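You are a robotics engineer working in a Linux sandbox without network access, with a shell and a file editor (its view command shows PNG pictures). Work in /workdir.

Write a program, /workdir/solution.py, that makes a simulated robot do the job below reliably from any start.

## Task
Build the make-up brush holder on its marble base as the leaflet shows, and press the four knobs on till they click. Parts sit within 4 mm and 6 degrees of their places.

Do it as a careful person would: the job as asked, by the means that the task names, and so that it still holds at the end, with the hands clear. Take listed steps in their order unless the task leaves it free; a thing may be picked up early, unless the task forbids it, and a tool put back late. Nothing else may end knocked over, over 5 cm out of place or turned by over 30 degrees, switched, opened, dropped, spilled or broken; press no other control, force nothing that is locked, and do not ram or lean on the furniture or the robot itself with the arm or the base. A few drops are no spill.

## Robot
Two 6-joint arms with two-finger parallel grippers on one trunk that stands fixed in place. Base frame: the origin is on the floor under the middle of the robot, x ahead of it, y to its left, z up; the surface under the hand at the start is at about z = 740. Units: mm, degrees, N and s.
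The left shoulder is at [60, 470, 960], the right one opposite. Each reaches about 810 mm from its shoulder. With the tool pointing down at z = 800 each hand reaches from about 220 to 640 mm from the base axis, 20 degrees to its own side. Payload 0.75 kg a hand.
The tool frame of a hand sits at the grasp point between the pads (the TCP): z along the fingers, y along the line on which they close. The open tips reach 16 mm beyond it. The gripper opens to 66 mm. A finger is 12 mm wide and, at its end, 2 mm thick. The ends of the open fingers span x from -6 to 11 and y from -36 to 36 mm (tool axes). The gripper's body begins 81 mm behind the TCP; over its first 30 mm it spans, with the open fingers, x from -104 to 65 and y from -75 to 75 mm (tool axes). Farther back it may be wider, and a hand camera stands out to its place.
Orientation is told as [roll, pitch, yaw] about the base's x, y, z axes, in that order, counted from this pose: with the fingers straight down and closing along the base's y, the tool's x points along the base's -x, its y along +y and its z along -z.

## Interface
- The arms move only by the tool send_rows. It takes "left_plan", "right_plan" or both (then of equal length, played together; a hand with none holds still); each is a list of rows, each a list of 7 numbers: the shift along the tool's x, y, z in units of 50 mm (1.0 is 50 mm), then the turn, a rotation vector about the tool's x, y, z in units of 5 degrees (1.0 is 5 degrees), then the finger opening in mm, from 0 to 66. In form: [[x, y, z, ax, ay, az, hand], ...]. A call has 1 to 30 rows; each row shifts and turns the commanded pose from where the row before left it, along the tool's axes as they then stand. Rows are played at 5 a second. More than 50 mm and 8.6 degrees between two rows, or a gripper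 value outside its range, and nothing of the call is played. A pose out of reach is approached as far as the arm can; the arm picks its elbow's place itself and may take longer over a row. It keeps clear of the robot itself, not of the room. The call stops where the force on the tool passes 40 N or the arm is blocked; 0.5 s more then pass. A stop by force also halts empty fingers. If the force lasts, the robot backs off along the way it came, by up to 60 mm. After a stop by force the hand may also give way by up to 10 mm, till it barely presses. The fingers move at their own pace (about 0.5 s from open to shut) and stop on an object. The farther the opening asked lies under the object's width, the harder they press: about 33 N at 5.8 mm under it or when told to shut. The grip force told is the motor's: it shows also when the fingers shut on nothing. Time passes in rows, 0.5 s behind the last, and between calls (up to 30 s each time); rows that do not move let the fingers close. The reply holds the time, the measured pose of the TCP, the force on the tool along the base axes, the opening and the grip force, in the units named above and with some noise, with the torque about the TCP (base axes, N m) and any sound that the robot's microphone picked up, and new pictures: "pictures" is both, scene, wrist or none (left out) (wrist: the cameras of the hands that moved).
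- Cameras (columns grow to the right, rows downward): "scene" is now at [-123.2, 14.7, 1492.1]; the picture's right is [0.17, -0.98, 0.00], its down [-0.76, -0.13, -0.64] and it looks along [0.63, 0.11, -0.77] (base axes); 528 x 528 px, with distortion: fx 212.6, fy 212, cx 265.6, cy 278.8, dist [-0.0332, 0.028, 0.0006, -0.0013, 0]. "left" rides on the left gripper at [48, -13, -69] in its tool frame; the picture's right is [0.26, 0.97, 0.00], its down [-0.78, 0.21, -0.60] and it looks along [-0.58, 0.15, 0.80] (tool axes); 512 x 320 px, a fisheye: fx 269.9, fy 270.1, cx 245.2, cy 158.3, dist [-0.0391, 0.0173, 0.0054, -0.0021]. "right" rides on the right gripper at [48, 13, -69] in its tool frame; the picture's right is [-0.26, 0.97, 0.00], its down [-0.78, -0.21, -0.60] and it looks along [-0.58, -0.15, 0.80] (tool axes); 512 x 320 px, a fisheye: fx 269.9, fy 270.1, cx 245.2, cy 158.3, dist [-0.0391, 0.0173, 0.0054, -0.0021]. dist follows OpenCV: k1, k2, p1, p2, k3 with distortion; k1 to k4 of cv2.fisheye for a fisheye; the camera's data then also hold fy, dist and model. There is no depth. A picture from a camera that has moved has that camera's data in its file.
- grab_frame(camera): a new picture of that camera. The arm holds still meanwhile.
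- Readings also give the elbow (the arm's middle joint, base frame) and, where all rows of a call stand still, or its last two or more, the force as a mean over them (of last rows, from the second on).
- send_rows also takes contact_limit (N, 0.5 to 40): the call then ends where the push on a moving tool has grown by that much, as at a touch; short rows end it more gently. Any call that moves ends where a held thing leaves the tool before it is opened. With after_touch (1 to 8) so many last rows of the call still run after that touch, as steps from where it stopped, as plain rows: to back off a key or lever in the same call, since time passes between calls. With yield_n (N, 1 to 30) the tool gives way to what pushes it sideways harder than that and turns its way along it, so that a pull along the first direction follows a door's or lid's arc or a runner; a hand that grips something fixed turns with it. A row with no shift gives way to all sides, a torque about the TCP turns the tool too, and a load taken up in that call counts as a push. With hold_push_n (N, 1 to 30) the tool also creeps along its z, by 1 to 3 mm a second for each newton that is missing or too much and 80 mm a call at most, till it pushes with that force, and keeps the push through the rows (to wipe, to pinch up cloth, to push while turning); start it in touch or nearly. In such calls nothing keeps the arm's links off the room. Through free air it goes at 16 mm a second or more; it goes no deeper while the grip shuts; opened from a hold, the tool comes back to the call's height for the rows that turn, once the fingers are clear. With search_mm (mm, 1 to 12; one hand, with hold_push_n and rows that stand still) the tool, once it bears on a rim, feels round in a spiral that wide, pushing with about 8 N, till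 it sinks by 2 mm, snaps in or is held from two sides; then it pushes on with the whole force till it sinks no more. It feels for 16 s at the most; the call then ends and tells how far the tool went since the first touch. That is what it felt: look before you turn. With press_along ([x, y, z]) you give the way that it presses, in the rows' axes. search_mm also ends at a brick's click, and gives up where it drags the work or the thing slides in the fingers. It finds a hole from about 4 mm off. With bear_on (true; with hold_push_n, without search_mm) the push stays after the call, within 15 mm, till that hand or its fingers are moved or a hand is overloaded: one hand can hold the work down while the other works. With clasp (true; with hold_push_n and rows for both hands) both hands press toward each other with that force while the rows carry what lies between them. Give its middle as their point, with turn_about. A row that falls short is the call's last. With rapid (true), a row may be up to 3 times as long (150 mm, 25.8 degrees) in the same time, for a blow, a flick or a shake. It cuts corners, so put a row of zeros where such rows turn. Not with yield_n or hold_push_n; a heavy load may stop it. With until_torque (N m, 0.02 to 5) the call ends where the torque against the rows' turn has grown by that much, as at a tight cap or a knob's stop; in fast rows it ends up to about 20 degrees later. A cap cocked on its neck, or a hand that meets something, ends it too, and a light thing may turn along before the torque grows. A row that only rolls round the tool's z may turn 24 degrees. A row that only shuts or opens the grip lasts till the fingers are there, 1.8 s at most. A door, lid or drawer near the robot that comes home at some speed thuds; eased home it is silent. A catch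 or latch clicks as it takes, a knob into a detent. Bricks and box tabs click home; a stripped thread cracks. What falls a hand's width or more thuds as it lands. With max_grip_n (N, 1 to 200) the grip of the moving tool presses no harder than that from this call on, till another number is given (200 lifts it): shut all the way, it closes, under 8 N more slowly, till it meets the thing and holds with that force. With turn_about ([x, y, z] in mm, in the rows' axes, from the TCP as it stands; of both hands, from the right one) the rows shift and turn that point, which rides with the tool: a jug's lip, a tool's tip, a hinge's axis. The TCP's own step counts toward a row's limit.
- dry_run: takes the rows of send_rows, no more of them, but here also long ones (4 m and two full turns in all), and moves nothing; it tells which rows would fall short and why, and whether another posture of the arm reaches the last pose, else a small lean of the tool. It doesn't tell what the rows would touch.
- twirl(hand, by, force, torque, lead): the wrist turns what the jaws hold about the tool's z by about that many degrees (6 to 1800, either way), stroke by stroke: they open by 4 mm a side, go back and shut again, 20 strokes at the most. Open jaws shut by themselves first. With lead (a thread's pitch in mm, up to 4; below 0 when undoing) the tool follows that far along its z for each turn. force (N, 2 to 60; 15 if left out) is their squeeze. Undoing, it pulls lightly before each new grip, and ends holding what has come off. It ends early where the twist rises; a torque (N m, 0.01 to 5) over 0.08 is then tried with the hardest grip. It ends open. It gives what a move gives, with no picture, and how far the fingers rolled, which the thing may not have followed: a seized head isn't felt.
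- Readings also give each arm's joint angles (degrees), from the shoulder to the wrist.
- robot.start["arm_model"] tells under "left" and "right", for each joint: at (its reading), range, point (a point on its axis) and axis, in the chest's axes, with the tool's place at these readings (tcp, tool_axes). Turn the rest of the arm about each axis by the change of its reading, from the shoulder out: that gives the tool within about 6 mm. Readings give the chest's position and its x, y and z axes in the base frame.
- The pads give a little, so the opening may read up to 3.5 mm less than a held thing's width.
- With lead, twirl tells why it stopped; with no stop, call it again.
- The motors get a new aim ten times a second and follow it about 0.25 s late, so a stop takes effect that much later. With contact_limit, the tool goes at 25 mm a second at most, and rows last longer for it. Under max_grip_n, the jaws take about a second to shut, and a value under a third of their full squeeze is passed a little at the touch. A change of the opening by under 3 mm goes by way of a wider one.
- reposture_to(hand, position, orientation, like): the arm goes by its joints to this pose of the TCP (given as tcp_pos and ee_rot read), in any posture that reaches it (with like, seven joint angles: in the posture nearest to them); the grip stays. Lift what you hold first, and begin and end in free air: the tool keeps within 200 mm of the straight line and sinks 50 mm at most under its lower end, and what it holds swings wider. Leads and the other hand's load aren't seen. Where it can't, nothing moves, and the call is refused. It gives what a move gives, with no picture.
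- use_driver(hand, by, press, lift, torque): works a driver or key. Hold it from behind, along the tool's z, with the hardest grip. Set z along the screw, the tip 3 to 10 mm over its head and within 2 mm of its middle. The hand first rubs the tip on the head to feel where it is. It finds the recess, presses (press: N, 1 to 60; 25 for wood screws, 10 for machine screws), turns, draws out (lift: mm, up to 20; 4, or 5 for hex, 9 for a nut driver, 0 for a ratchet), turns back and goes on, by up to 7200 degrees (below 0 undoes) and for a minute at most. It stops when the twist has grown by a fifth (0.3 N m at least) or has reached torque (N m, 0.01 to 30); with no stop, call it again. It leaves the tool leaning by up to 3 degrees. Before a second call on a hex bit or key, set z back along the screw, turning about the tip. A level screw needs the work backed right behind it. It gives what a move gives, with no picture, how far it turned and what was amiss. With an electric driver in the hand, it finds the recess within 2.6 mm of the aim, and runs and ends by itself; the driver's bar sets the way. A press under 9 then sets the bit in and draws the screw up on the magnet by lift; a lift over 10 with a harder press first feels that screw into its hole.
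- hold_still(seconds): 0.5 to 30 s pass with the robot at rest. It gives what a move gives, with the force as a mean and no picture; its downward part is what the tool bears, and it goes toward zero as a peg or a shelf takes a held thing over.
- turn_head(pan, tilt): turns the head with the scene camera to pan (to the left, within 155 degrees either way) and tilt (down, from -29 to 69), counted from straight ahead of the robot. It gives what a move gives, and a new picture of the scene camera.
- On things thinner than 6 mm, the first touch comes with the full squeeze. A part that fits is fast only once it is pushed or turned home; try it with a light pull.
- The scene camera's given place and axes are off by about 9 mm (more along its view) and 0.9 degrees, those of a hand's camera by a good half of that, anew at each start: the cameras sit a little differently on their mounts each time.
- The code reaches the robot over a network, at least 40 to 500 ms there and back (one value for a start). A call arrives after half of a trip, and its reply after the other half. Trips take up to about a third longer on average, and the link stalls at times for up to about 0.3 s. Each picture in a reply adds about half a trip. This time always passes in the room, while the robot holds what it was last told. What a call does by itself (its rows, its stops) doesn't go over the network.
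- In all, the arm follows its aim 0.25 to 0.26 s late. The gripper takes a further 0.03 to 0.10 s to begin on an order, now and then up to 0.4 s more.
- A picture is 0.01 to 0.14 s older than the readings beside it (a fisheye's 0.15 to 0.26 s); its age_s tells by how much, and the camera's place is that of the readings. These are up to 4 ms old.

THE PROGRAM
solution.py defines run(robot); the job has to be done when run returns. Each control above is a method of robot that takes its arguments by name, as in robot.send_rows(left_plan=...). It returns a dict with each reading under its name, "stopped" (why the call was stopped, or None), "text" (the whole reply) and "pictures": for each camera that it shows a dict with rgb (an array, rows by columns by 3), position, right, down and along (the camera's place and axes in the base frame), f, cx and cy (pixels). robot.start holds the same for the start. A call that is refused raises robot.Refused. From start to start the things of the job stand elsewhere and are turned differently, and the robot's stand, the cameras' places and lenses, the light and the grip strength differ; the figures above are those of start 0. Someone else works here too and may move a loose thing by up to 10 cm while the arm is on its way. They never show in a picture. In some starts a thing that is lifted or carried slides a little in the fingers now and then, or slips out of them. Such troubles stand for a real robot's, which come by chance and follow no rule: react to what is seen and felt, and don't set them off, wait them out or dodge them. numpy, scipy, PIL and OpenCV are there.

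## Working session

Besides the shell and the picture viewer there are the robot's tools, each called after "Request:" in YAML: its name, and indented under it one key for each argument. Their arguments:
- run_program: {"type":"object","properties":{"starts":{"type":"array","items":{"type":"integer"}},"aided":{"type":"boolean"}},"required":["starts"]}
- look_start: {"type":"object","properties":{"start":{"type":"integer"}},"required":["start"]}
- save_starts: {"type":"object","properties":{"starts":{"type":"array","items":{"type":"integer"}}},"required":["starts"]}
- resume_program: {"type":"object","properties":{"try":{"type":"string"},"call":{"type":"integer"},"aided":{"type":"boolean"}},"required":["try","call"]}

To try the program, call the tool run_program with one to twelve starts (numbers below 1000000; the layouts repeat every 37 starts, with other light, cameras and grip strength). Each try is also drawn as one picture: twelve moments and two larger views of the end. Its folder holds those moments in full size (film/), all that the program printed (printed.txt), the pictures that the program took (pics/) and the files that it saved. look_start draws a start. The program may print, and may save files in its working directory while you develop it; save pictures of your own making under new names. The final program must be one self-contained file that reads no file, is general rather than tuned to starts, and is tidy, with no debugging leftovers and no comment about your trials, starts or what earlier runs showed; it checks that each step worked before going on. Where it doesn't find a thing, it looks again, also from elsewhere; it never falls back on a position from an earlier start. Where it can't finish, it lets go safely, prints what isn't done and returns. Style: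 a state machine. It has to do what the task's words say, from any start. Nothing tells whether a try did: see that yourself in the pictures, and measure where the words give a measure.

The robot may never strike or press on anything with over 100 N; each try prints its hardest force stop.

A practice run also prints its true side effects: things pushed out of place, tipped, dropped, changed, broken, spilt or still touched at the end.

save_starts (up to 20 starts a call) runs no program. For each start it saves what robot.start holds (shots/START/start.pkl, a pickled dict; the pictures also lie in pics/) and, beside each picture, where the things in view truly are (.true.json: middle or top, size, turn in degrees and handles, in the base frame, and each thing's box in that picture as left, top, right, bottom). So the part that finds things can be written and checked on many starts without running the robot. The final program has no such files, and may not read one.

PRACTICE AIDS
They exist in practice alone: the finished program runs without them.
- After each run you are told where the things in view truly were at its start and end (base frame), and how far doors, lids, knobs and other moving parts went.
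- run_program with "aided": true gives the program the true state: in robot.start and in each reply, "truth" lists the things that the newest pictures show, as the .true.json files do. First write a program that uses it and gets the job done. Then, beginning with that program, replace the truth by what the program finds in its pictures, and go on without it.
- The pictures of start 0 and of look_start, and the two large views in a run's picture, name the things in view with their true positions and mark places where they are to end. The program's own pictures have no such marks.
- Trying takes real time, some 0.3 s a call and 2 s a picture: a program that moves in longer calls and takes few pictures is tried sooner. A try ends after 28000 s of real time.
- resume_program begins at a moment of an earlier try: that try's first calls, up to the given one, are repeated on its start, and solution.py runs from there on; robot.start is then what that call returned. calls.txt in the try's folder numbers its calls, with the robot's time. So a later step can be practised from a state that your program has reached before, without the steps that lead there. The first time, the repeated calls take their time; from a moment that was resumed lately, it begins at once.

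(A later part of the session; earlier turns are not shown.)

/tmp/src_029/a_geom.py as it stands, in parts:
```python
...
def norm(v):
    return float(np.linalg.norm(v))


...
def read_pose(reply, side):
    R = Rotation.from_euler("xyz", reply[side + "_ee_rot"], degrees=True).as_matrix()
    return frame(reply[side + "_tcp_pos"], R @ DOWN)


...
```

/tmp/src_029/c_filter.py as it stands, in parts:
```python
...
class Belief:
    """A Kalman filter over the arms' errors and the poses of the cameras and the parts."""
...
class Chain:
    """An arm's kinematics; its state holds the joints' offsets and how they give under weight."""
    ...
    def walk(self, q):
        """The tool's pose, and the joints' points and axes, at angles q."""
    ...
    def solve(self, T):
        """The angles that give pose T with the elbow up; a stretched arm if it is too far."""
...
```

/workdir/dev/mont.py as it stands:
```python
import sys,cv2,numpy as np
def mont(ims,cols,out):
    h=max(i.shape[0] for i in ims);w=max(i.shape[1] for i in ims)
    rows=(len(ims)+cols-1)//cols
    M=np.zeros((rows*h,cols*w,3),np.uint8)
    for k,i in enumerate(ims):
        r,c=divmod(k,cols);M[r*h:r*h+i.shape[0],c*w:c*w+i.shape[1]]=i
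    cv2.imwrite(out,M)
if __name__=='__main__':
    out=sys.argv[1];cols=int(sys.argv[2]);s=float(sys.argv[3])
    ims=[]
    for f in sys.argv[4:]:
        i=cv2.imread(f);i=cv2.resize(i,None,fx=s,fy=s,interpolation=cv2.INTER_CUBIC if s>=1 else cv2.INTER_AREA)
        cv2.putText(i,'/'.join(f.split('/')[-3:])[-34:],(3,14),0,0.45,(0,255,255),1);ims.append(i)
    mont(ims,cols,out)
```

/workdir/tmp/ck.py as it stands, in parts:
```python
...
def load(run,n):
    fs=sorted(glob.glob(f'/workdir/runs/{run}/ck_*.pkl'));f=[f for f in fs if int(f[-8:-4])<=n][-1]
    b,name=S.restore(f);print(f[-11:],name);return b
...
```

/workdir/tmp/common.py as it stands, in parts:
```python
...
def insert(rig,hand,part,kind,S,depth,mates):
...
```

View /workdir/tmp/m.png

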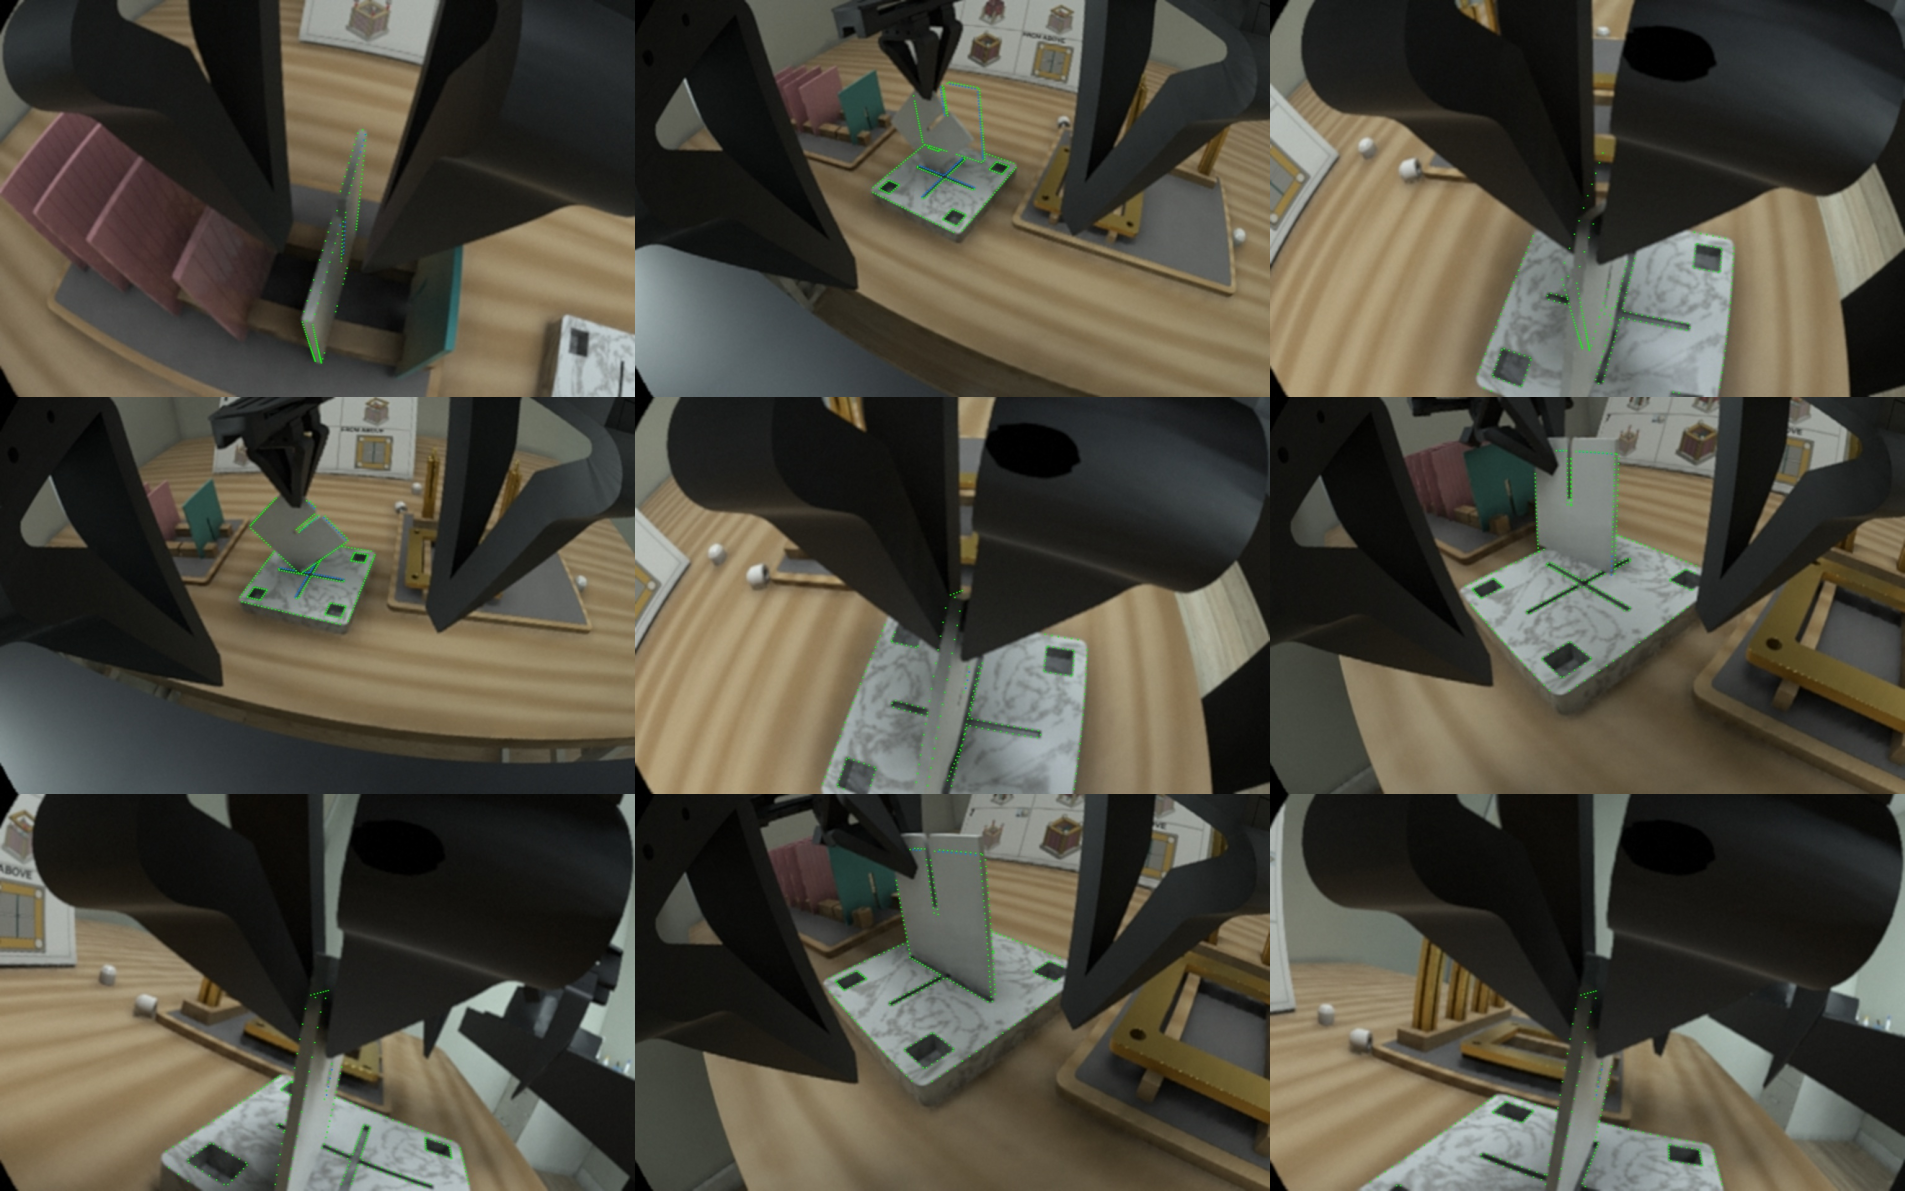

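```bash
cd /workdir && sed -n '/^\[42[0-9] .*pick knob/,$p' runs/029_start69/log.txt | grep -v "== survey\|== place_base\|== recover" | cut -c1-190 | head -75; echo; grep "slide_base\|locate.*marble\|restage" runs/029_start108/log.txt runs/029_start34/log.txt runs/029_start71/log.txt runs/029_start32/log.txt| cut -c1-150
```

```text
[425 746s] pick knob right [ 446.1 -255.4  740. ] lean 0 tilt 39
       v131 knob #11 r:0.61/7 r:0.40/9 r!0.16/10 r!0.28/9 r!0.28/9 r!0.17/15;
[428 755s] TROUBLE Unclear('the knob may lie on its side')
[428 755s] == study
       v132 knob  r:0.58/7 r:0.57/8 r:0.62/9 r!0.40/7 r:0.44/8 r:0.65/6 r!0.30/9 r!0.34/9 r:0.41/9 r!0.27/10 r!0.36/9 r!0.36/8 r!0.35/11 r!0.32/12 r!0.34/7 r!0.38/9 r:0.41/12 r:0.40/7 r!0.35
[438 782s] study True [ 425.9 -254.8  748.4] lean 90 -92
[438 782s] == fetch
[438 782s] pick knob right [ 426.2 -246.8  748.4] lean 90 tilt 75
       v135 knob  r:0.57/10 r:0.48/6 r:0.46/8 r:0.40/8 r!0.29/9 r!0.29/9; knob  r:0.49/11 r!0.34/6 r:0.42/9 r!0.31/8 r!0.26/9 r!0.30/9;
[453 810s] restage knob [ 429.9 -296.5  748.8] 90
[453 810s] == fetch
[453 810s] pick knob right [ 429.9 -296.5  748.8] lean 90 tilt 53
       v137 knob  r:0.61/9 r!0.38/4 r:0.45/9 r!0.36/9 r:0.43/9 r!0.31/10; knob  r:0.53/9 r!0.40/4 r!0.36/9 r!0.29/9 r!0.37/9 r!0.33/9;
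[464 828s] == carry
       v139 marbl  l:0.75/18 r!0.00/0; knob  r:0.39/7 l:0.80/6; top  l:0.73/34 r:0.71/31;
[468 840s] look [ 1.3 -1.8 21.7  0.2  2.7 -0.4] [0.5 0.4 0.3] [-0.3 -0.9  1.  -0.1  0.   0.3]
[468 840s] == seat knob 0
[469 842s] hover [-0.9 -0.8 13.3  0.3  0.5 -0.1]
       v141 marbl  l:0.75/18 r!0.00/0; knob  r:0.38/7 l:0.82/6; top  l:0.74/33 r:0.65/33;
[470 843s] look [-1.2 -1.  13.   0.2  0.7  0.1] [0.5 0.4 0.3] [-0.2 -0.8  1.  -0.1  0.   0.3]
[472 846s] hover [-0.1 -0.1 12.7 -0.1 -0.2  0.1]
[473 848s] press [ 0.1 -0.6  3.4 -0.2 -0.2 -0.1]
[474 849s] press [ 0.6  0.9  1.9  0.2 -0.6  0.3]
[475 851s] press [ 0.1  0.6  1.4  0.3 -0.2  0.1]
[476 852s] press [-0.6  0.4  1.5  1.1  0.4 -0.5]
[477 854s] press [-0.9  0.1  1.8  2.8  1.5 -1.6]
[478 855s] press [-0.9  0.1  1.8  2.9  1.5 -1.6]
       v143 marbl  l:0.72/18 r!0.00/0; knob  r:0.35/7 l:0.84/6; top  l:0.75/30 r:0.71/29;
[479 856s] look [-1.   0.1  1.8  2.9  2.  -1.6] [0.5 0.4 0.3] [-1.5 -0.2  1.1 -0.2  0.1  0.1]
[479 856s] == seat knob 1
[480 858s] press [-3.7 -1.2  2.3  3.1  3.2 -2.1]
[485 863s] hover [-4.3 -1.7  4.2 -0.5  1.  -0.2]
[486 864s] press [-0.6  0.4  1.2 -0.4 -0.1  0.1]
[487 866s] press [ 0.3  1.   1.3 -0.3 -0.6  0.3]
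[488 867s] press [-0.1  0.8  1.2 -0.3 -0.6  0.2]
[489 868s] press [-0.1  0.8  1.2 -0.2 -0.6  0.2]
[490 869s] press [-0.1  0.8  1.2 -0.2 -0.6  0.2]
[491 870s] press [-0.1  0.8  1.2 -0.2 -0.6  0.1]
       v145 marbl  l:0.69/18 r!0.00/0; knob  r:0.37/7 l:0.87/6; top  l:0.73/32 r:0.66/23;
[492 871s] look [-0.2  0.4  1.2 -0.   0.3 -0. ] [0.5 0.4 0.3] [ 1.   0.1  0.9 -0.1  0.2  0.3]
[492 871s] == seat knob 2
[493 873s] HEARD snap STOP None
[493 873s] press [-2.1 -1.2  1.6  0.1  1.4 -0.2]
[494 874s] HEARD pop STOP None
[495 875s] HEARD snap STOP None
[496 876s] HEARD pop STOP None
[498 878s] hover [-1.4 -2.3  2.8 -0.5  0.8  0.1]
[499 879s] HEARD snap STOP None
[499 879s] press [ 1.2 -0.2  1.3 -0.5 -0.3  0.2]
[500 880s] HEARD pop STOP None
[500 880s] press [ 2.9  1.   1.2 -0.4 -0.9  0.3]
[501 882s] press [ 2.2  0.8  1.2 -0.3 -0.5  0.3]
[502 883s] press [ 2.2  0.8  1.3 -0.2 -0.5  0.2]
[503 884s] press [ 2.2  0.7  1.3 -0.2 -0.5  0.1]
[504 885s] press [ 2.2  0.7  1.3 -0.1 -0.4  0.1]
       v147 marbl  l:0.71/18 r!0.00/0; knob  r:0.38/6 l:0.85/6; top  l:0.65/31 r:0.52/22;
[505 886s] look [ 1.7  0.6  0.7 -0.1  0.3  0. ] [0.5 0.4 0.4] [2.4 0.4 1.2 0.  0.8 0.2]
[505 886s] == change_view
[507 888s] == carry
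       v149 marbl  l:0.77/15 r!0.00/0; knob  r:0.43/8 l:0.78/6; top  l:0.75/27 r:0.57/22;
[508 889s] look [ 1.2  0.2  0.6 -0.   1.1  0. ] [0.7 0.4 0.3] [ 2.6  0.6  1.3 -0.   1.  -0. ]
[508 889s] == seat knob 3
[509 892s] press [-1.3 -1.1  0.8 -0.   2.3 -0.2]
[510 893s] HEARD snap STOP None
[511 894s] HEARD pop STOP None
[514 897s] hover [ 2.3  1.4  6.9 -0.4  0.1 -0.2]
[515 898s] press [ 3.3  2.5  1.  -1.  -0.2  0.4]
[516 900s] press [ 3.8  2.8  1.  -1.  -0.8  0.8]
[517 901s] press [ 3.6  2.7  0.9 -1.  -0.6  0.7]
[518 902s] press [ 3.6  2.7  0.9 -0.9 -0.6  0.8]
[519 903s] press [ 3.7  2.8  0.9 -0.9 -0.6  0.8]
[520 904s] press [ 3.7  2.8  0.9 -0.9 -0.6  0.8]
       v151 marbl  l:0.67/15 r!0.00/0; knob  r:0.47/8 l:0.81/6; top #2 l:0.52/28 r!0.30/13 l:0.65/29 r:0.64/13;
[521 905s] look [ 3.5  2.7  0.8 -0.9 -0.6  0.8] [0.7 0.4 0.4] [ 3.6  0.5  2.6 -0.1  2.8 -0.3]
[521 905s] == seat knob 4

runs/029_start108/log.txt:   locate v0 marble base False
runs/029_start108/log.txt:   locate v1 marble base True l:0.88/46 [511.4 234.  757. ] -166
runs/029_start108/log.txt:[75 100s] restage knob [517.1 375.4 740. ] 0
runs/029_start108/log.txt:   locate v17 marble base True l:0.92/52 [256.2 193.4 757. ] 174
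runs/029_start108/log.txt:[92 137s] slide_base left goal [250. 190.] 171
runs/029_start108/log.txt:   locate v20 marble base True l:0.93/54 [256.6 148.1 757. ] 159
runs/029_start108/log.txt:[108 167s] slide_base left goal [250. 140.] 160
runs/029_start34/log.txt:   locate v0 marble base True l:0.81/35 [529.8 231.3 757. ] -76
runs/029_start34/log.txt:[74 90s] restage knob [519.9 374.1 740. ] 0
runs/029_start34/log.txt:   locate v17 marble base True l:0.86/64 [270.3 202.4 757.1] -103
runs/029_start34/log.txt:[94 128s] slide_base left goal [260. 200.] -106
runs/029_start34/log.txt:   locate v20 marble base True l:0.85/60 [266.8 175.8 757.1] -117
runs/029_start34/log.txt:[111 158s] slide_base left goal [260. 170.] -117
runs/029_start71/log.txt:   locate v0 marble base True l:0.88/26 [529.9 232.7 757. ] -166
runs/029_start71/log.txt:[51 72s] restage knob [516.8 375.9 740. ] 0
runs/029_start71/log.txt:   locate v10 marble base True l:0.90/65 [270.9 193.4 757. ] 174
runs/029_start71/log.txt:[67 106s] slide_base left goal [260. 190.] 171
runs/029_start71/log.txt:[535 943s] restage knob [ 359.2 -183.5  740. ] 0
runs/029_start32/log.txt:   locate v0 marble base True l:0.87/27 [398.7 125.2 757. ] 145
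runs/029_start32/log.txt:   locate v7 marble base True l:0.89/65 [285.9 114.4 757.1] 162
runs/029_start32/log.txt:[47 68s] slide_base left goal [280. 110.] 160
```

```bash
cd /workdir && python - <<'E'
import sys;sys.path.insert(0,'dev')
from mont import mont
import cv2,numpy as np
np.set_printoptions(precision=1,suppress=True,linewidth=200)
mont([cv2.resize(cv2.imread(f'runs/029_start69/v{n:03d}.jpg'),None,fx=.62,fy=.62,interpolation=cv2.INTER_AREA) for n in (139,140,143,144,149,151)],3,'tmp/m.png')
import pickle
L=pickle.load(open('runs/029_start69/log.pkl','rb'))
for e in L:
    if 467<=e['n']<=496 or 522<=e['n']<=526:
        r=e['reply'];print(e['n'],[(k[0],len(v)) for k,v in e['args'].items() if 'plan' in k],e['pose']['right'][:3,3],'aim',e['aim']['right'][:3,3],np.array(r['right_tcp_pos']),r['right_ft_force'],np.array(r['right_joint angles'])[[0,1,3,4,5,6]],'REACH' if 'reach' in r['text'] else '')
print([e['reply']['text'][-400:] for e in L if e['n']==480])
E
sed -n '/^\[521 /,$p' runs/029_start69/log.txt | grep -v "== survey\|== place_base\|== recover" | cut -c1-170 | head -24
```

```text
467 [('r', 16)] [257.8 167.5 885.3] aim [271.6 159.4 887.4] [272.5 158.  883. ] [0.7, 1.8, 3.6] [ 80.2  46.9  65.5 -55.8  38.5  78.6] 
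468 [('l', 1), ('r', 1)] [257.7 167.4 884.9] aim [271.9 159.3 887.5] [272.4 157.9 882.6] [-0.2, 1.9, 3.7] [ 80.2  46.9  65.5 -55.8  38.5  78.6] 
469 [('r', 2)] [255.6 166.3 876.6] aim [270.1 158.3 878.3] [270.6 156.6 874.2] [0.3, 1.1, 3.5] [ 80.7  47.1  68.3 -63.1  36.8  86.1] 
470 [('l', 1), ('r', 1)] [255.5 166.2 876.1] aim [269.7 158.  878.6] [270.5 156.5 873.8] [-0.1, 1.2, 3.6] [ 80.7  47.1  68.4 -63.2  36.8  86.1] 
471 [('r', 1)] [255.4 167.6 876.4] aim [271.2 160.5 882.7] [270.6 157.9 874. ] [-0.5, -9.3, 3.0] [ 80.9  47.4  68.4 -65.2  36.9  88. ] 
472 [('r', 1)] [255.5 167.4 875.7] aim [271.9 160.2 898.7] [270.7 157.7 873.4] [1.8, 15.8, -6.1] [ 80.9  47.4  68.5 -65.3  36.8  87.8] 
473 [('r', 7)] [255.9 167.3 866.5] aim [271.7 159.8 871.7] [271.3 157.5 864.3] [-1.3, -6.0, 2.9] [ 80.9  48.4  68.5 -66.6  36.7  89.5] 
474 [('r', 4)] [255.3 168.6 864.9] aim [271.7 159.1 864.4] [270.9 158.8 862.8] [-0.5, -0.7, 4.4] [ 80.9  48.6  68.6 -67.7  36.1  90.6] 
475 [('r', 4)] [255.3 168.1 864.4] aim [269.8 154.3 852.4] [270.8 158.3 862.3] [-1.1, -5.5, 10.4] [ 80.8  48.6  68.6 -67.   36.   90.1] 
476 [('r', 3)] [255.  167.4 864.7] aim [267.7 151.  843. ] [270.4 157.7 862.5] [-0.3, -0.3, 15.7] [ 80.8  48.4  68.5 -65.6  36.2  89.9] 
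477 [('r', 4)] [255.5 167.  865.1] aim [264.6 146.6 830.5] [270.6 157.3 862.9] [1.1, 5.2, 18.9] [ 80.6  48.2  68.1 -63.   36.2  89.3] 
478 [('r', 8)] [255.5 167.  865.1] aim [260.5 140.6 815.3] [270.6 157.3 862.9] [1.6, 5.2, 19.2] [ 80.6  48.2  68.1 -63.   36.2  89.4] REACH
479 [('l', 1), ('r', 1)] [255.4 167.  865.1] aim [271.3 161.3 882.1] [270.5 157.3 862.9] [1.2, 5.2, 16.4] [ 80.6  48.2  68.1 -63.   36.1  89.4] 
480 [('r', 4)] [254.5 164.4 865.8] aim [271.4 162.7 908.1] [269.2 154.8 863.5] [1.6, 4.6, 7.2] [ 80.5  47.8  68.1 -60.4  36.6  87.4] 
481 [('r', 2)] [253.5 162.9 865.2] aim [270.3 159.3 901.8] [268.8 153.1 863.1] [3.0, 16.6, 7.5] [ 81.   47.6  69.8 -65.9  36.5  90. ] 
482 [('r', 1)] [253.2 162.7 865.5] aim [271.8 162.3 908.1] [268.5 152.9 863.4] [0.9, -5.5, 5.3] [ 81.1  47.6  69.8 -65.8  36.8  89.7] 
483 [('r', 1)] [253.3 162.8 865.8] aim [272.1 162.6 908.2] [268.5 153.  863.6] [-1.3, -4.1, 4.3] [ 81.1  47.6  69.7 -65.6  36.9  89.5] 
484 [('r', 1)] [253.5 163.2 866.9] aim [272.  162.8 908.2] [268.8 153.4 864.7] [-1.2, -2.0, 3.0] [ 81.1  47.6  69.6 -66.   36.9  89.2] 
485 [('r', 1)] [253.4 163.7 867.4] aim [272.  162.8 908.2] [268.7 153.9 865.2] [-0.8, -9.9, 1.1] [ 81.1  47.6  69.4 -65.8  36.9  88.7] 
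486 [('r', 3)] [254.7 167.5 864.3] aim [271.2 158.9 871.9] [270.3 157.7 862.2] [-0.7, -4.9, 13.3] [ 81.   48.6  68.9 -68.1  36.5  90.7] 
487 [('r', 3)] [254.9 168.4 864.3] aim [271.1 158.  869.5] [270.7 158.6 862.3] [0.0, 4.9, 13.2] [ 81.1  48.7  69.1 -69.5  36.3  92. ] 
488 [('r', 4)] [254.7 168.1 864.2] aim [268.9 153.5 852.5] [270.5 158.2 862.2] [-0.6, -4.8, 18.2] [ 81.1  48.6  69.2 -69.6  36.3  92.2] REACH
489 [('r', 4)] [254.7 168.1 864.2] aim [267.  150.2 843. ] [270.5 158.2 862.2] [-0.2, -4.7, 19.2] [ 81.1  48.6  69.2 -69.6  36.3  92.2] REACH
490 [('r', 5)] [254.7 168.1 864.2] aim [264.1 145.6 830.6] [270.5 158.2 862.2] [-1.6, -5.2, 18.5] [ 81.1  48.6  69.2 -69.5  36.3  92.2] REACH
491 [('r', 5)] [254.7 168.1 864.2] aim [260.3 139.6 815.4] [270.5 158.2 862.2] [-1.6, -5.6, 17.7] [ 81.1  48.6  69.2 -69.5  36.3  92.2] REACH
492 [('l', 1), ('r', 1)] [254.7 168.  864.2] aim [271.1 162.2 881.4] [270.5 158.2 862.2] [-1.5, -4.4, 18.6] [ 81.1  48.6  69.2 -69.5  36.3  92.2] 
493 [('r', 4)] [254.7 165.7 864.7] aim [271.4 163.4 907.4] [270.1 156.  862.7] [0.4, 5.0, 5.2] [ 80.9  48.1  69.3 -67.   36.2  90.2] 
494 [('r', 2)] [254.9 165.5 864.8] aim [272.6 162.6 905.4] [270.3 155.8 862.8] [-0.6, 7.8, 8.2] [ 80.9  48.1  69.4 -67.3  36.2  90.6] 
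495 [('r', 1)] [255.3 164.8 864.9] aim [272.4 164.2 908.2] [270.7 155.1 862.9] [0.5, 0.0, 0.7] [ 80.9  48.1  69.4 -67.5  36.5  90.8] 
496 [('r', 1)] [255.9 165.2 866. ] aim [272.6 164.3 908.3] [271.4 155.4 864. ] [-0.1, 4.8, 0.4] [ 80.9  48.1  69.5 -68.3  36.5  90.8] 
522 [('r', 6)] [254.9 168.4 863.9] aim [273.2 167.9 916.2] [270.8 158.6 862.4] [3.2, 8.2, -0.1] [ 81.1  48.7  69.2 -70.5  36.3  92.5] 
524 [('r', 29)] [432.2 -64.  903.6] aim [ 447.2 -299.   790.4] [434.1 -74.4 901.6] [-3.8, -5.1, 2.2] [ 55.9  37.3  68.8 -28.   69.9  51. ] 
526 [('r', 14)] [ 448.8 -293.5  786.1] aim [ 444.6 -300.   790.4] [ 448.1 -296.5  790.9] [-0.2, -0.7, 2.5] [17.9 47.5 74.2 13.3 87.2 17.2] 
["ht_ft_force: [1.6, 4.6, 7.2]\nright_ft_torque: [0.2, -0.19, 0.35]\nright_width: 16.5\nright_gripper_force: 33.4\nright_joint angles: [80.5, 47.8, 0.0, 68.1, -60.4, 36.6, 87.4]\nright_elbow: [103.0, -211.1, 1117.2]\nright joints allow a turn about the tool's z of: [80.0, -260.0]\nchest position: [-0.1, -0.1, 960.0]\nchest axes: [[1.0, 0.0, 0.0], [0.0, 1.0, 0.0], [0.0, 0.0, 1.0]]\nhead pan, tilt: [3.9, 46.6]"]
[521 905s] look [ 3.5  2.7  0.8 -0.9 -0.6  0.8] [0.7 0.4 0.4] [ 3.6  0.5  2.6 -0.1  2.8 -0.3]
[521 905s] == seat knob 4
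[522 907s] press [-0.8  0.2  1.  -0.6  1.4  0.3]
[524 912s] HEARD pop STOP stopped in row 17 (right hand): the force on the tool passed its limit at 45 N (the readings are from after the stop); the commanded pose is now
[524 912s] TROUBLE Trouble('the right arm was stopped: stopped in row 17 (right hand): the force on the tool passed its limit at 45 N (the readings are from after the sto
[524 912s] == carry_on
[536 928s] == fetch
[536 928s] == press_again
       v153 knob hid l!0.02/4;
[539 933s] TROUBLE Gone('the knob is not where it should be')
[544 940s] note_knobs [ 438. -296.] [552. -41.] [ 414. -249.] [ 534. -176.]
[544 940s] == fetch
[544 940s] pick knob right [ 438.3 -295.6  749.5] lean 90 tilt 53
       v155 knob ABSENT r!0.16/9 r!0.14/4 r!0.12/9 r!0.18/9 r!0.22/9 r!0.16/10;
[547 947s] TROUBLE Gone('the knob is not where it should be')
[552 955s] note_knobs [ 477. -285.] [552. -41.] [ 414. -249.] [ 532. -177.]
[552 955s] == fetch
[552 955s] pick knob right [551.7 -40.5 740. ] lean 0 tilt 32
       v157 knob  r:0.71/8 r!0.30/13 r!0.32/10 r:0.45/10 r!0.33/11 r!0.29/12; knob  r:0.67/9 r!0.23/14 r!0.26/13 r!0.29/12 r!0.26/13 r!0.32/11;
[562 974s] == carry
       v159 marbl ABSENT l!0.04/18 r!0.00/0 l!0.04/18 r!0.00/0 l!0.14/15 r!0.00/0;
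[565 980s] TROUBLE Gone('the marble base is not where it should be')
[565 980s] == carry_on
   locate v161 marble base False
```

View /workdir/tmp/m.png

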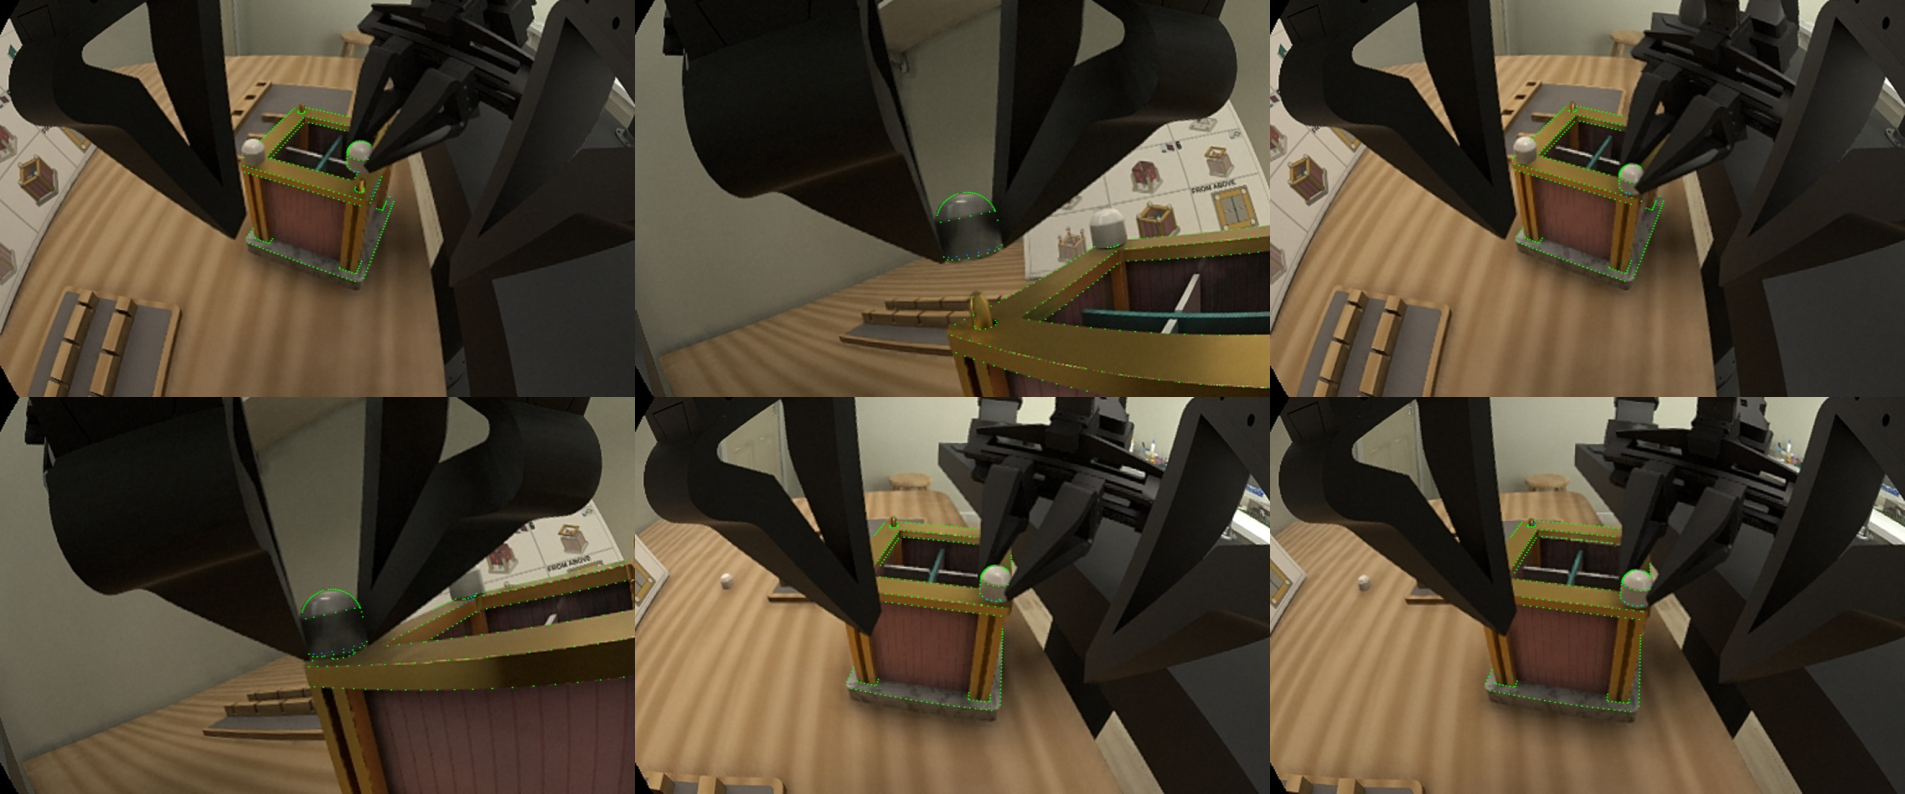

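```bash
cd /workdir/tmp && cat > t56.py <<'E'
from ck import *
import re,collections
L=pickle.load(open('/workdir/runs/029_start69/log.pkl','rb'))
for e in L:
    if e['n'] in(472,478,488):print(e['n'],[l for l in e['reply']['text'].split('\n') if not re.match(r'(left|right|chest|head|t:)',l)])
ch={s:Chain(Belief(),np.array([60,470*k,960.])) for s,k in(('left',1),('right',-1))}
rows=[];msgs=collections.Counter()
for f in sorted(glob.glob('/workdir/runs/02[5-9]_*/log.pkl')):
    try:L=pickle.load(open(f,'rb'))
    except Exception:continue
    for e in L:
        for l in e['reply']['text'].split('\n'):
            if not re.match(r'(left|right|chest|head|t:)',l):msgs[re.sub(r'[-\d.]+','#',l)[:150]]+=1
        for s in ch:
            if s+'_plan' in e['args'] and np.abs(np.array(e['args'][s+'_plan'])[:,:6]).sum()>0:
                T=read_pose(e['reply'],s);q=ch[s].solve(T);w=ch[s].walk(q)[1][3]
                rows.append((f[14:-8],e['n'],s,*w,*q,norm(e['aim'][s][:3,3]-T[:3,3]),norm(e['reply'][s+'_ft_force']),'reach' in e['reply']['text']))
pickle.dump(rows,open('rows.pkl','wb'))
for m,c in msgs.most_common(12):print(c,m)
A=np.array([r[3:] for r in rows],float)
d=np.hypot(A[:,0],A[:,1])
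for lo,hi in((0,150),(150,170),(170,190),(190,210),(210,230),(230,260),(260,300),(300,900)):
    m=(d>lo)&(d<=hi);print(lo,hi,m.sum(),'big gap',(A[m,9]>25).sum(),'reach',A[m,11].sum())
seen=collections.Counter((r[0],r[2]) for r in rows if r[12]>25 and r[13]<12)
for k,c in seen.most_common(14):
    r=[r for r in rows if (r[0],r[2])==k and r[12]>25 and r[13]<12][c//2];print(k,c,r[1],np.round(r[3:]))
E
python t56.py
```

```text
472 []
478 []
488 []
192 stops so far: #, the hardest at # N
164 heard: snap
7 heard: pop
2 stopped in row # (right hand): the held thing left the tool; the commanded pose is now the measured one
2 stopped in row # (left hand): the force on the tool passed its limit at # N (the readings are from after the stop); the commanded pose is now the meas
2 stopped in row # (right hand): the force on the tool passed its limit at # N (the readings are from after the stop) (hand on the other arm); the comma
1 stopped in row # (right hand): the force on the tool passed its limit at # N (the readings are from after the stop); the commanded pose is now the mea
0 150 88 big gap 0 reach 0.0
150 170 96 big gap 30 reach 12.0
170 190 202 big gap 18 reach 0.0
190 210 279 big gap 34 reach 0.0
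210 230 328 big gap 33 reach 0.0
230 260 664 big gap 58 reach 0.0
260 300 2014 big gap 185 reach 1.0
300 900 11610 big gap 886 reach 108.0
('027_start154', 'left') 33 127 [ 322.   18. 1088.  -60.   38.   66.   13.   84. -121.   61.    8.    1.]
('025_start87', 'right') 27 476 [ 378.   12. 1059.   57.   55.   40.   -1.   59.    4.   27.    6.    0.]
('029_start69', 'right') 24 496 [143.  52. 977.  81.  48.  70. -68.  36.  91.  45.   5.   0.]
('029_start36', 'right') 23 289 [ 368. -151.  984.   46.   33.   97.   73.   24. -101.   30.    2.    0.]
('026_start130', 'right') 18 303 [ 309.  -74. 1039.   58.   31.   88.   24.   46.  -61.   25.    8.    0.]
('025_start74', 'right') 13 423 [ 290.   37. 1067.   66.   48.   52.   -1.   63.  -13.   26.    6.    0.]
('026_start121', 'right') 13 404 [ 331.   18. 1071.   61.   48.   51.    1.   81.  -97.   27.   10.    0.]
('026_start123', 'right') 13 222 [ 389.  -56. 1028.   52.   43.   68.    8.   53.  -36.   29.    6.    0.]
('027_start36', 'right') 12 243 [ 320.   11. 1056.   62.   45.   59.   -1.   76.  -20.   28.    6.    0.]
('025_start77', 'right') 11 214 [ 533. -249. 1068.   25.   39.   68.   17.   66.  -64.   26.    7.    0.]
('025_start79', 'right') 11 367 [ 370.  -88. 1088.   51.   32.   77.    4.   69.   84.   54.   11.    0.]
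('026_start122', 'right') 11 243 [ 296.    1. 1062.   63.   40.   67.   -5.   71.   32.   26.    6.    0.]
('026_start123', 'left') 11 313 [ 304.    0. 1081.  -63.   40.   64.   11.   71.  -60.   25.    6.    0.]
('026_start83', 'right') 11 216 [ 542. -203. 1071.   29.   46.   55.   -8.   68.   34.   30.    8.    0.]
```

```bash
cd /workdir/tmp && cat > t57.py <<'E'
from ck import *
import re,collections
L=pickle.load(open('/workdir/runs/029_start69/log.pkl','rb'))
for e in L:
    if e['n'] in(478,488):print(e['n'],[l for l in e['reply']['text'].split('\n') if 'reach' in l])
rows=pickle.load(open('rows.pkl','rb'))
print('near wrists');g=collections.defaultdict(list)
for r in rows:
    if np.hypot(r[3],r[4])<195:g[r[0],r[2]].append(r)
for k,v in g.items():
    r=min(v,key=lambda r:np.hypot(r[3],r[4]));print(k,len(v),r[1],np.round(r[3:6]),'max gap',round(max(x[12] for x in v)),sum(x[14] for x in v))
print('reach');g=collections.defaultdict(list)
for r in rows:
    if r[14]:g[r[0],r[2]].append(r)
M=collections.Counter()
for k,v in g.items():
    L=pickle.load(open(f'/workdir/runs/{k[0]}/log.pkl','rb'))
    ms=[re.sub(r'[-\d.]+','#',l)[:230] for e in L for l in e['reply']['text'].split('\n') if 'reach' in l]
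    M.update(ms);print(k,len(v),v[len(v)//2][1],np.round(v[len(v)//2][3:12]))
for m,c in M.most_common(6):print(c,m)
E
python t57.py | cut -c1-420
```

```text
478 ["right hand out of reach, approached as far as the arm can: row 1 (row 1: the arm would meet the robot's body; short by 13.0 mm and 6.0 degrees)"]
488 ["right hand out of reach, approached as far as the arm can: row 1 (row 1: the arm would meet the robot's body; short by 3.0 mm and 0.0 degrees)"]
near wrists
('025_start74', 'left') 1 214 [ 147.   98. 1125.] max gap 6 0
('025_start74', 'right') 4 383 [  87.  -43. 1108.] max gap 16 0
('025_start75', 'right') 8 139 [ 168.   79. 1042.] max gap 28 0
('025_start75', 'left') 12 496 [  20.  162. 1166.] max gap 21 0
('025_start76', 'right') 16 342 [  22.  -53. 1111.] max gap 26 0
('025_start76', 'left') 17 110 [ 117.  113. 1080.] max gap 185 0
('025_start77', 'right') 2 91 [ 166.  -25. 1145.] max gap 12 0
('025_start78', 'right') 4 341 [ 102.   24. 1110.] max gap 18 0
('025_start79', 'right') 9 194 [ 184.   46. 1021.] max gap 24 0
('025_start79', 'left') 1 429 [ 170.   77. 1054.] max gap 15 0
('025_start80', 'right') 4 383 [  77.   45. 1194.] max gap 21 0
('025_start81', 'left') 7 90 [ 134.  135. 1080.] max gap 10 0
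('025_start81', 'right') 21 298 [  -0.    8. 1112.] max gap 26 0
('025_start87', 'right') 10 400 [  95.   18. 1109.] max gap 21 0
('025_start93', 'left') 9 280 [  57.  130. 1122.] max gap 18 0
('025_start93', 'right') 2 381 [ 107. -107. 1104.] max gap 16 0
('026_start114', 'right') 2 375 [ 125.  -63. 1115.] max gap 14 0
('026_start118', 'right') 39 330 [   0.    7. 1100.] max gap 31 0
('026_start118', 'left') 6 89 [ 129.  136. 1080.] max gap 10 0
('026_start119', 'right') 3 371 [ 114.  -38. 1116.] max gap 18 0
('026_start120', 'right') 1 226 [ 170.   37. 1110.] max gap 24 0
('026_start121', 'left') 1 182 [ 128.   89. 1118.] max gap 9 0
('026_start121', 'right') 9 234 [ 160.  -48. 1193.] max gap 22 0
('026_start122', 'left') 1 100 [ 194.   -5. 1086.] max gap 6 0
('026_start123', 'right') 2 378 [ 118. -104. 1189.] max gap 15 0
('026_start123', 'left') 1 203 [ 152.    3. 1124.] max gap 6 0
('026_start125', 'left') 7 140 [ 165.   23. 1078.] max gap 14 0
('026_start127', 'right') 9 338 [  24.   69. 1112.] max gap 26 0
('026_start128', 'right') 19 95 [  37.  -45. 1136.] max gap 25 0
('026_start128', 'left') 7 130 [ 118.  130. 1082.] max gap 12 0
('026_start130', 'left') 6 249 [  52.  127. 1125.] max gap 19 0
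('026_start130', 'right') 2 437 [ 103. -126. 1110.] max gap 11 0
('026_start83', 'right') 5 366 [  90.   43. 1198.] max gap 22 0
('027_start125', 'right') 2 347 [ 113.  -50. 1103.] max gap 10 0
('027_start125', 'left') 1 212 [ 151.   11. 1124.] max gap 7 0
('027_start130', 'left') 9 211 [  55.  128. 1126.] max gap 20 0
('027_start130', 'right') 3 304 [ 102. -124. 1110.] max gap 10 0
('027_start148', 'right') 5 384 [  95.  -45. 1190.] max gap 17 0
('027_start148', 'left') 1 217 [ 158.   97. 1122.] max gap 7 0
('027_start149', 'right') 24 409 [ 136.   80. 1049.] max gap 33 0
('027_start149', 'left') 1 205 [  65.  135. 1124.] max gap 8 0
('027_start152', 'right') 3 389 [  95.   11. 1114.] max gap 15 0
('027_start152', 'left') 2 242 [  54.   14. 1121.] max gap 15 0
('027_start154', 'right') 2 95 [ 138.  -10. 1143.] max gap 11 0
('027_start163', 'left') 6 206 [  78.  111. 1132.] max gap 18 0
('027_start163', 'right') 1 307 [ 121. -138. 1108.] max gap 8 0
('027_start32', 'right') 14 336 [  22.   45. 1195.] max gap 23 0
('027_start33', 'right') 1 242 [ 166.   42. 1110.] max gap 25 0
('027_start34', 'right') 10 350 [  28.   42. 1187.] max gap 20 0
('027_start34', 'left') 6 203 [ 111.  134. 1004.] max gap 9 0
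('027_start35', 'right') 3 316 [  75.   14. 1111.] max gap 17 0
('027_start36', 'right') 1 323 [ 104.  -68. 1106.] max gap 11 0
('029_start130', 'left') 7 224 [  56.  125. 1125.] max gap 11 0
('029_start130', 'right') 2 338 [ 101. -123. 1113.] max gap 8 0
('029_start151', 'right') 1 96 [ 150.  -50. 1128.] max gap 7 0
('029_start154', 'right') 4 565 [  98.  -12. 1194.] max gap 20 0
('029_start32', 'right') 14 335 [  12.   42. 1195.] max gap 27 0
('029_start34', 'right') 15 562 [  68.  -16. 1210.] max gap 33 0
('029_start36', 'right') 3 469 [ 101.  -70. 1109.] max gap 9 0
('029_start69', 'right') 49 239 [ 110.   41. 1112.] max gap 55 12
('029_start70', 'right') 1 236 [ 163.   49. 1110.] max gap 24 0
('029_start71', 'right') 8 78 [  51.   45. 1122.] max gap 30 0
('029_start71', 'left') 8 187 [ 105.  135. 1014.] max gap 9 0
('029_start72', 'right') 2 322 [  96.  -53. 1112.] max gap 13 0
('029_start72', 'left') 1 175 [ 150.  107. 1126.] max gap 8 0
('029_start73', 'right') 2 362 [ 110.  -61. 1113.] max gap 14 0
reach
('025_start79', 'right') 3 399 [511. -85. 931.  41.  70.  34.   1.  43.  -2.]
('026_start122', 'left') 1 549 [ 289.  119. 1237.  -57.   12.   79.   -5.   87.  -64.]
('027_start148', 'left') 1 541 [ 278.  111. 1231.  -59.   12.   80.    1.   86.  -59.]
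('027_start154', 'left') 36 124 [ 322.   19. 1088.  -60.   38.   66.   13.   84. -121.]
('029_start154', 'left') 68 436 [ 466.   59. 1037.  -45.   56.   43.   -7.  125.  -21.]
('029_start69', 'right') 12 503 [143.  54. 972.  81.  49.  69. -71.  36.  93.]
67 left hand out of reach, approached as far as the arm can: row # (row #: joint # at its end (# is at the shoulder); short by # mm and # degrees)
39 left hand out of reach, approached as far as the arm can: row # (row #: the arm would meet the other arm; short by # mm and # degrees)
12 right hand out of reach, approached as far as the arm can: row # (row #: the arm would meet the robot's body; short by # mm and # degrees)
3 right hand out of reach, approached as far as the arm can: row # (row #: joint # at its end (# is at the shoulder); short by # mm and # degrees)
```

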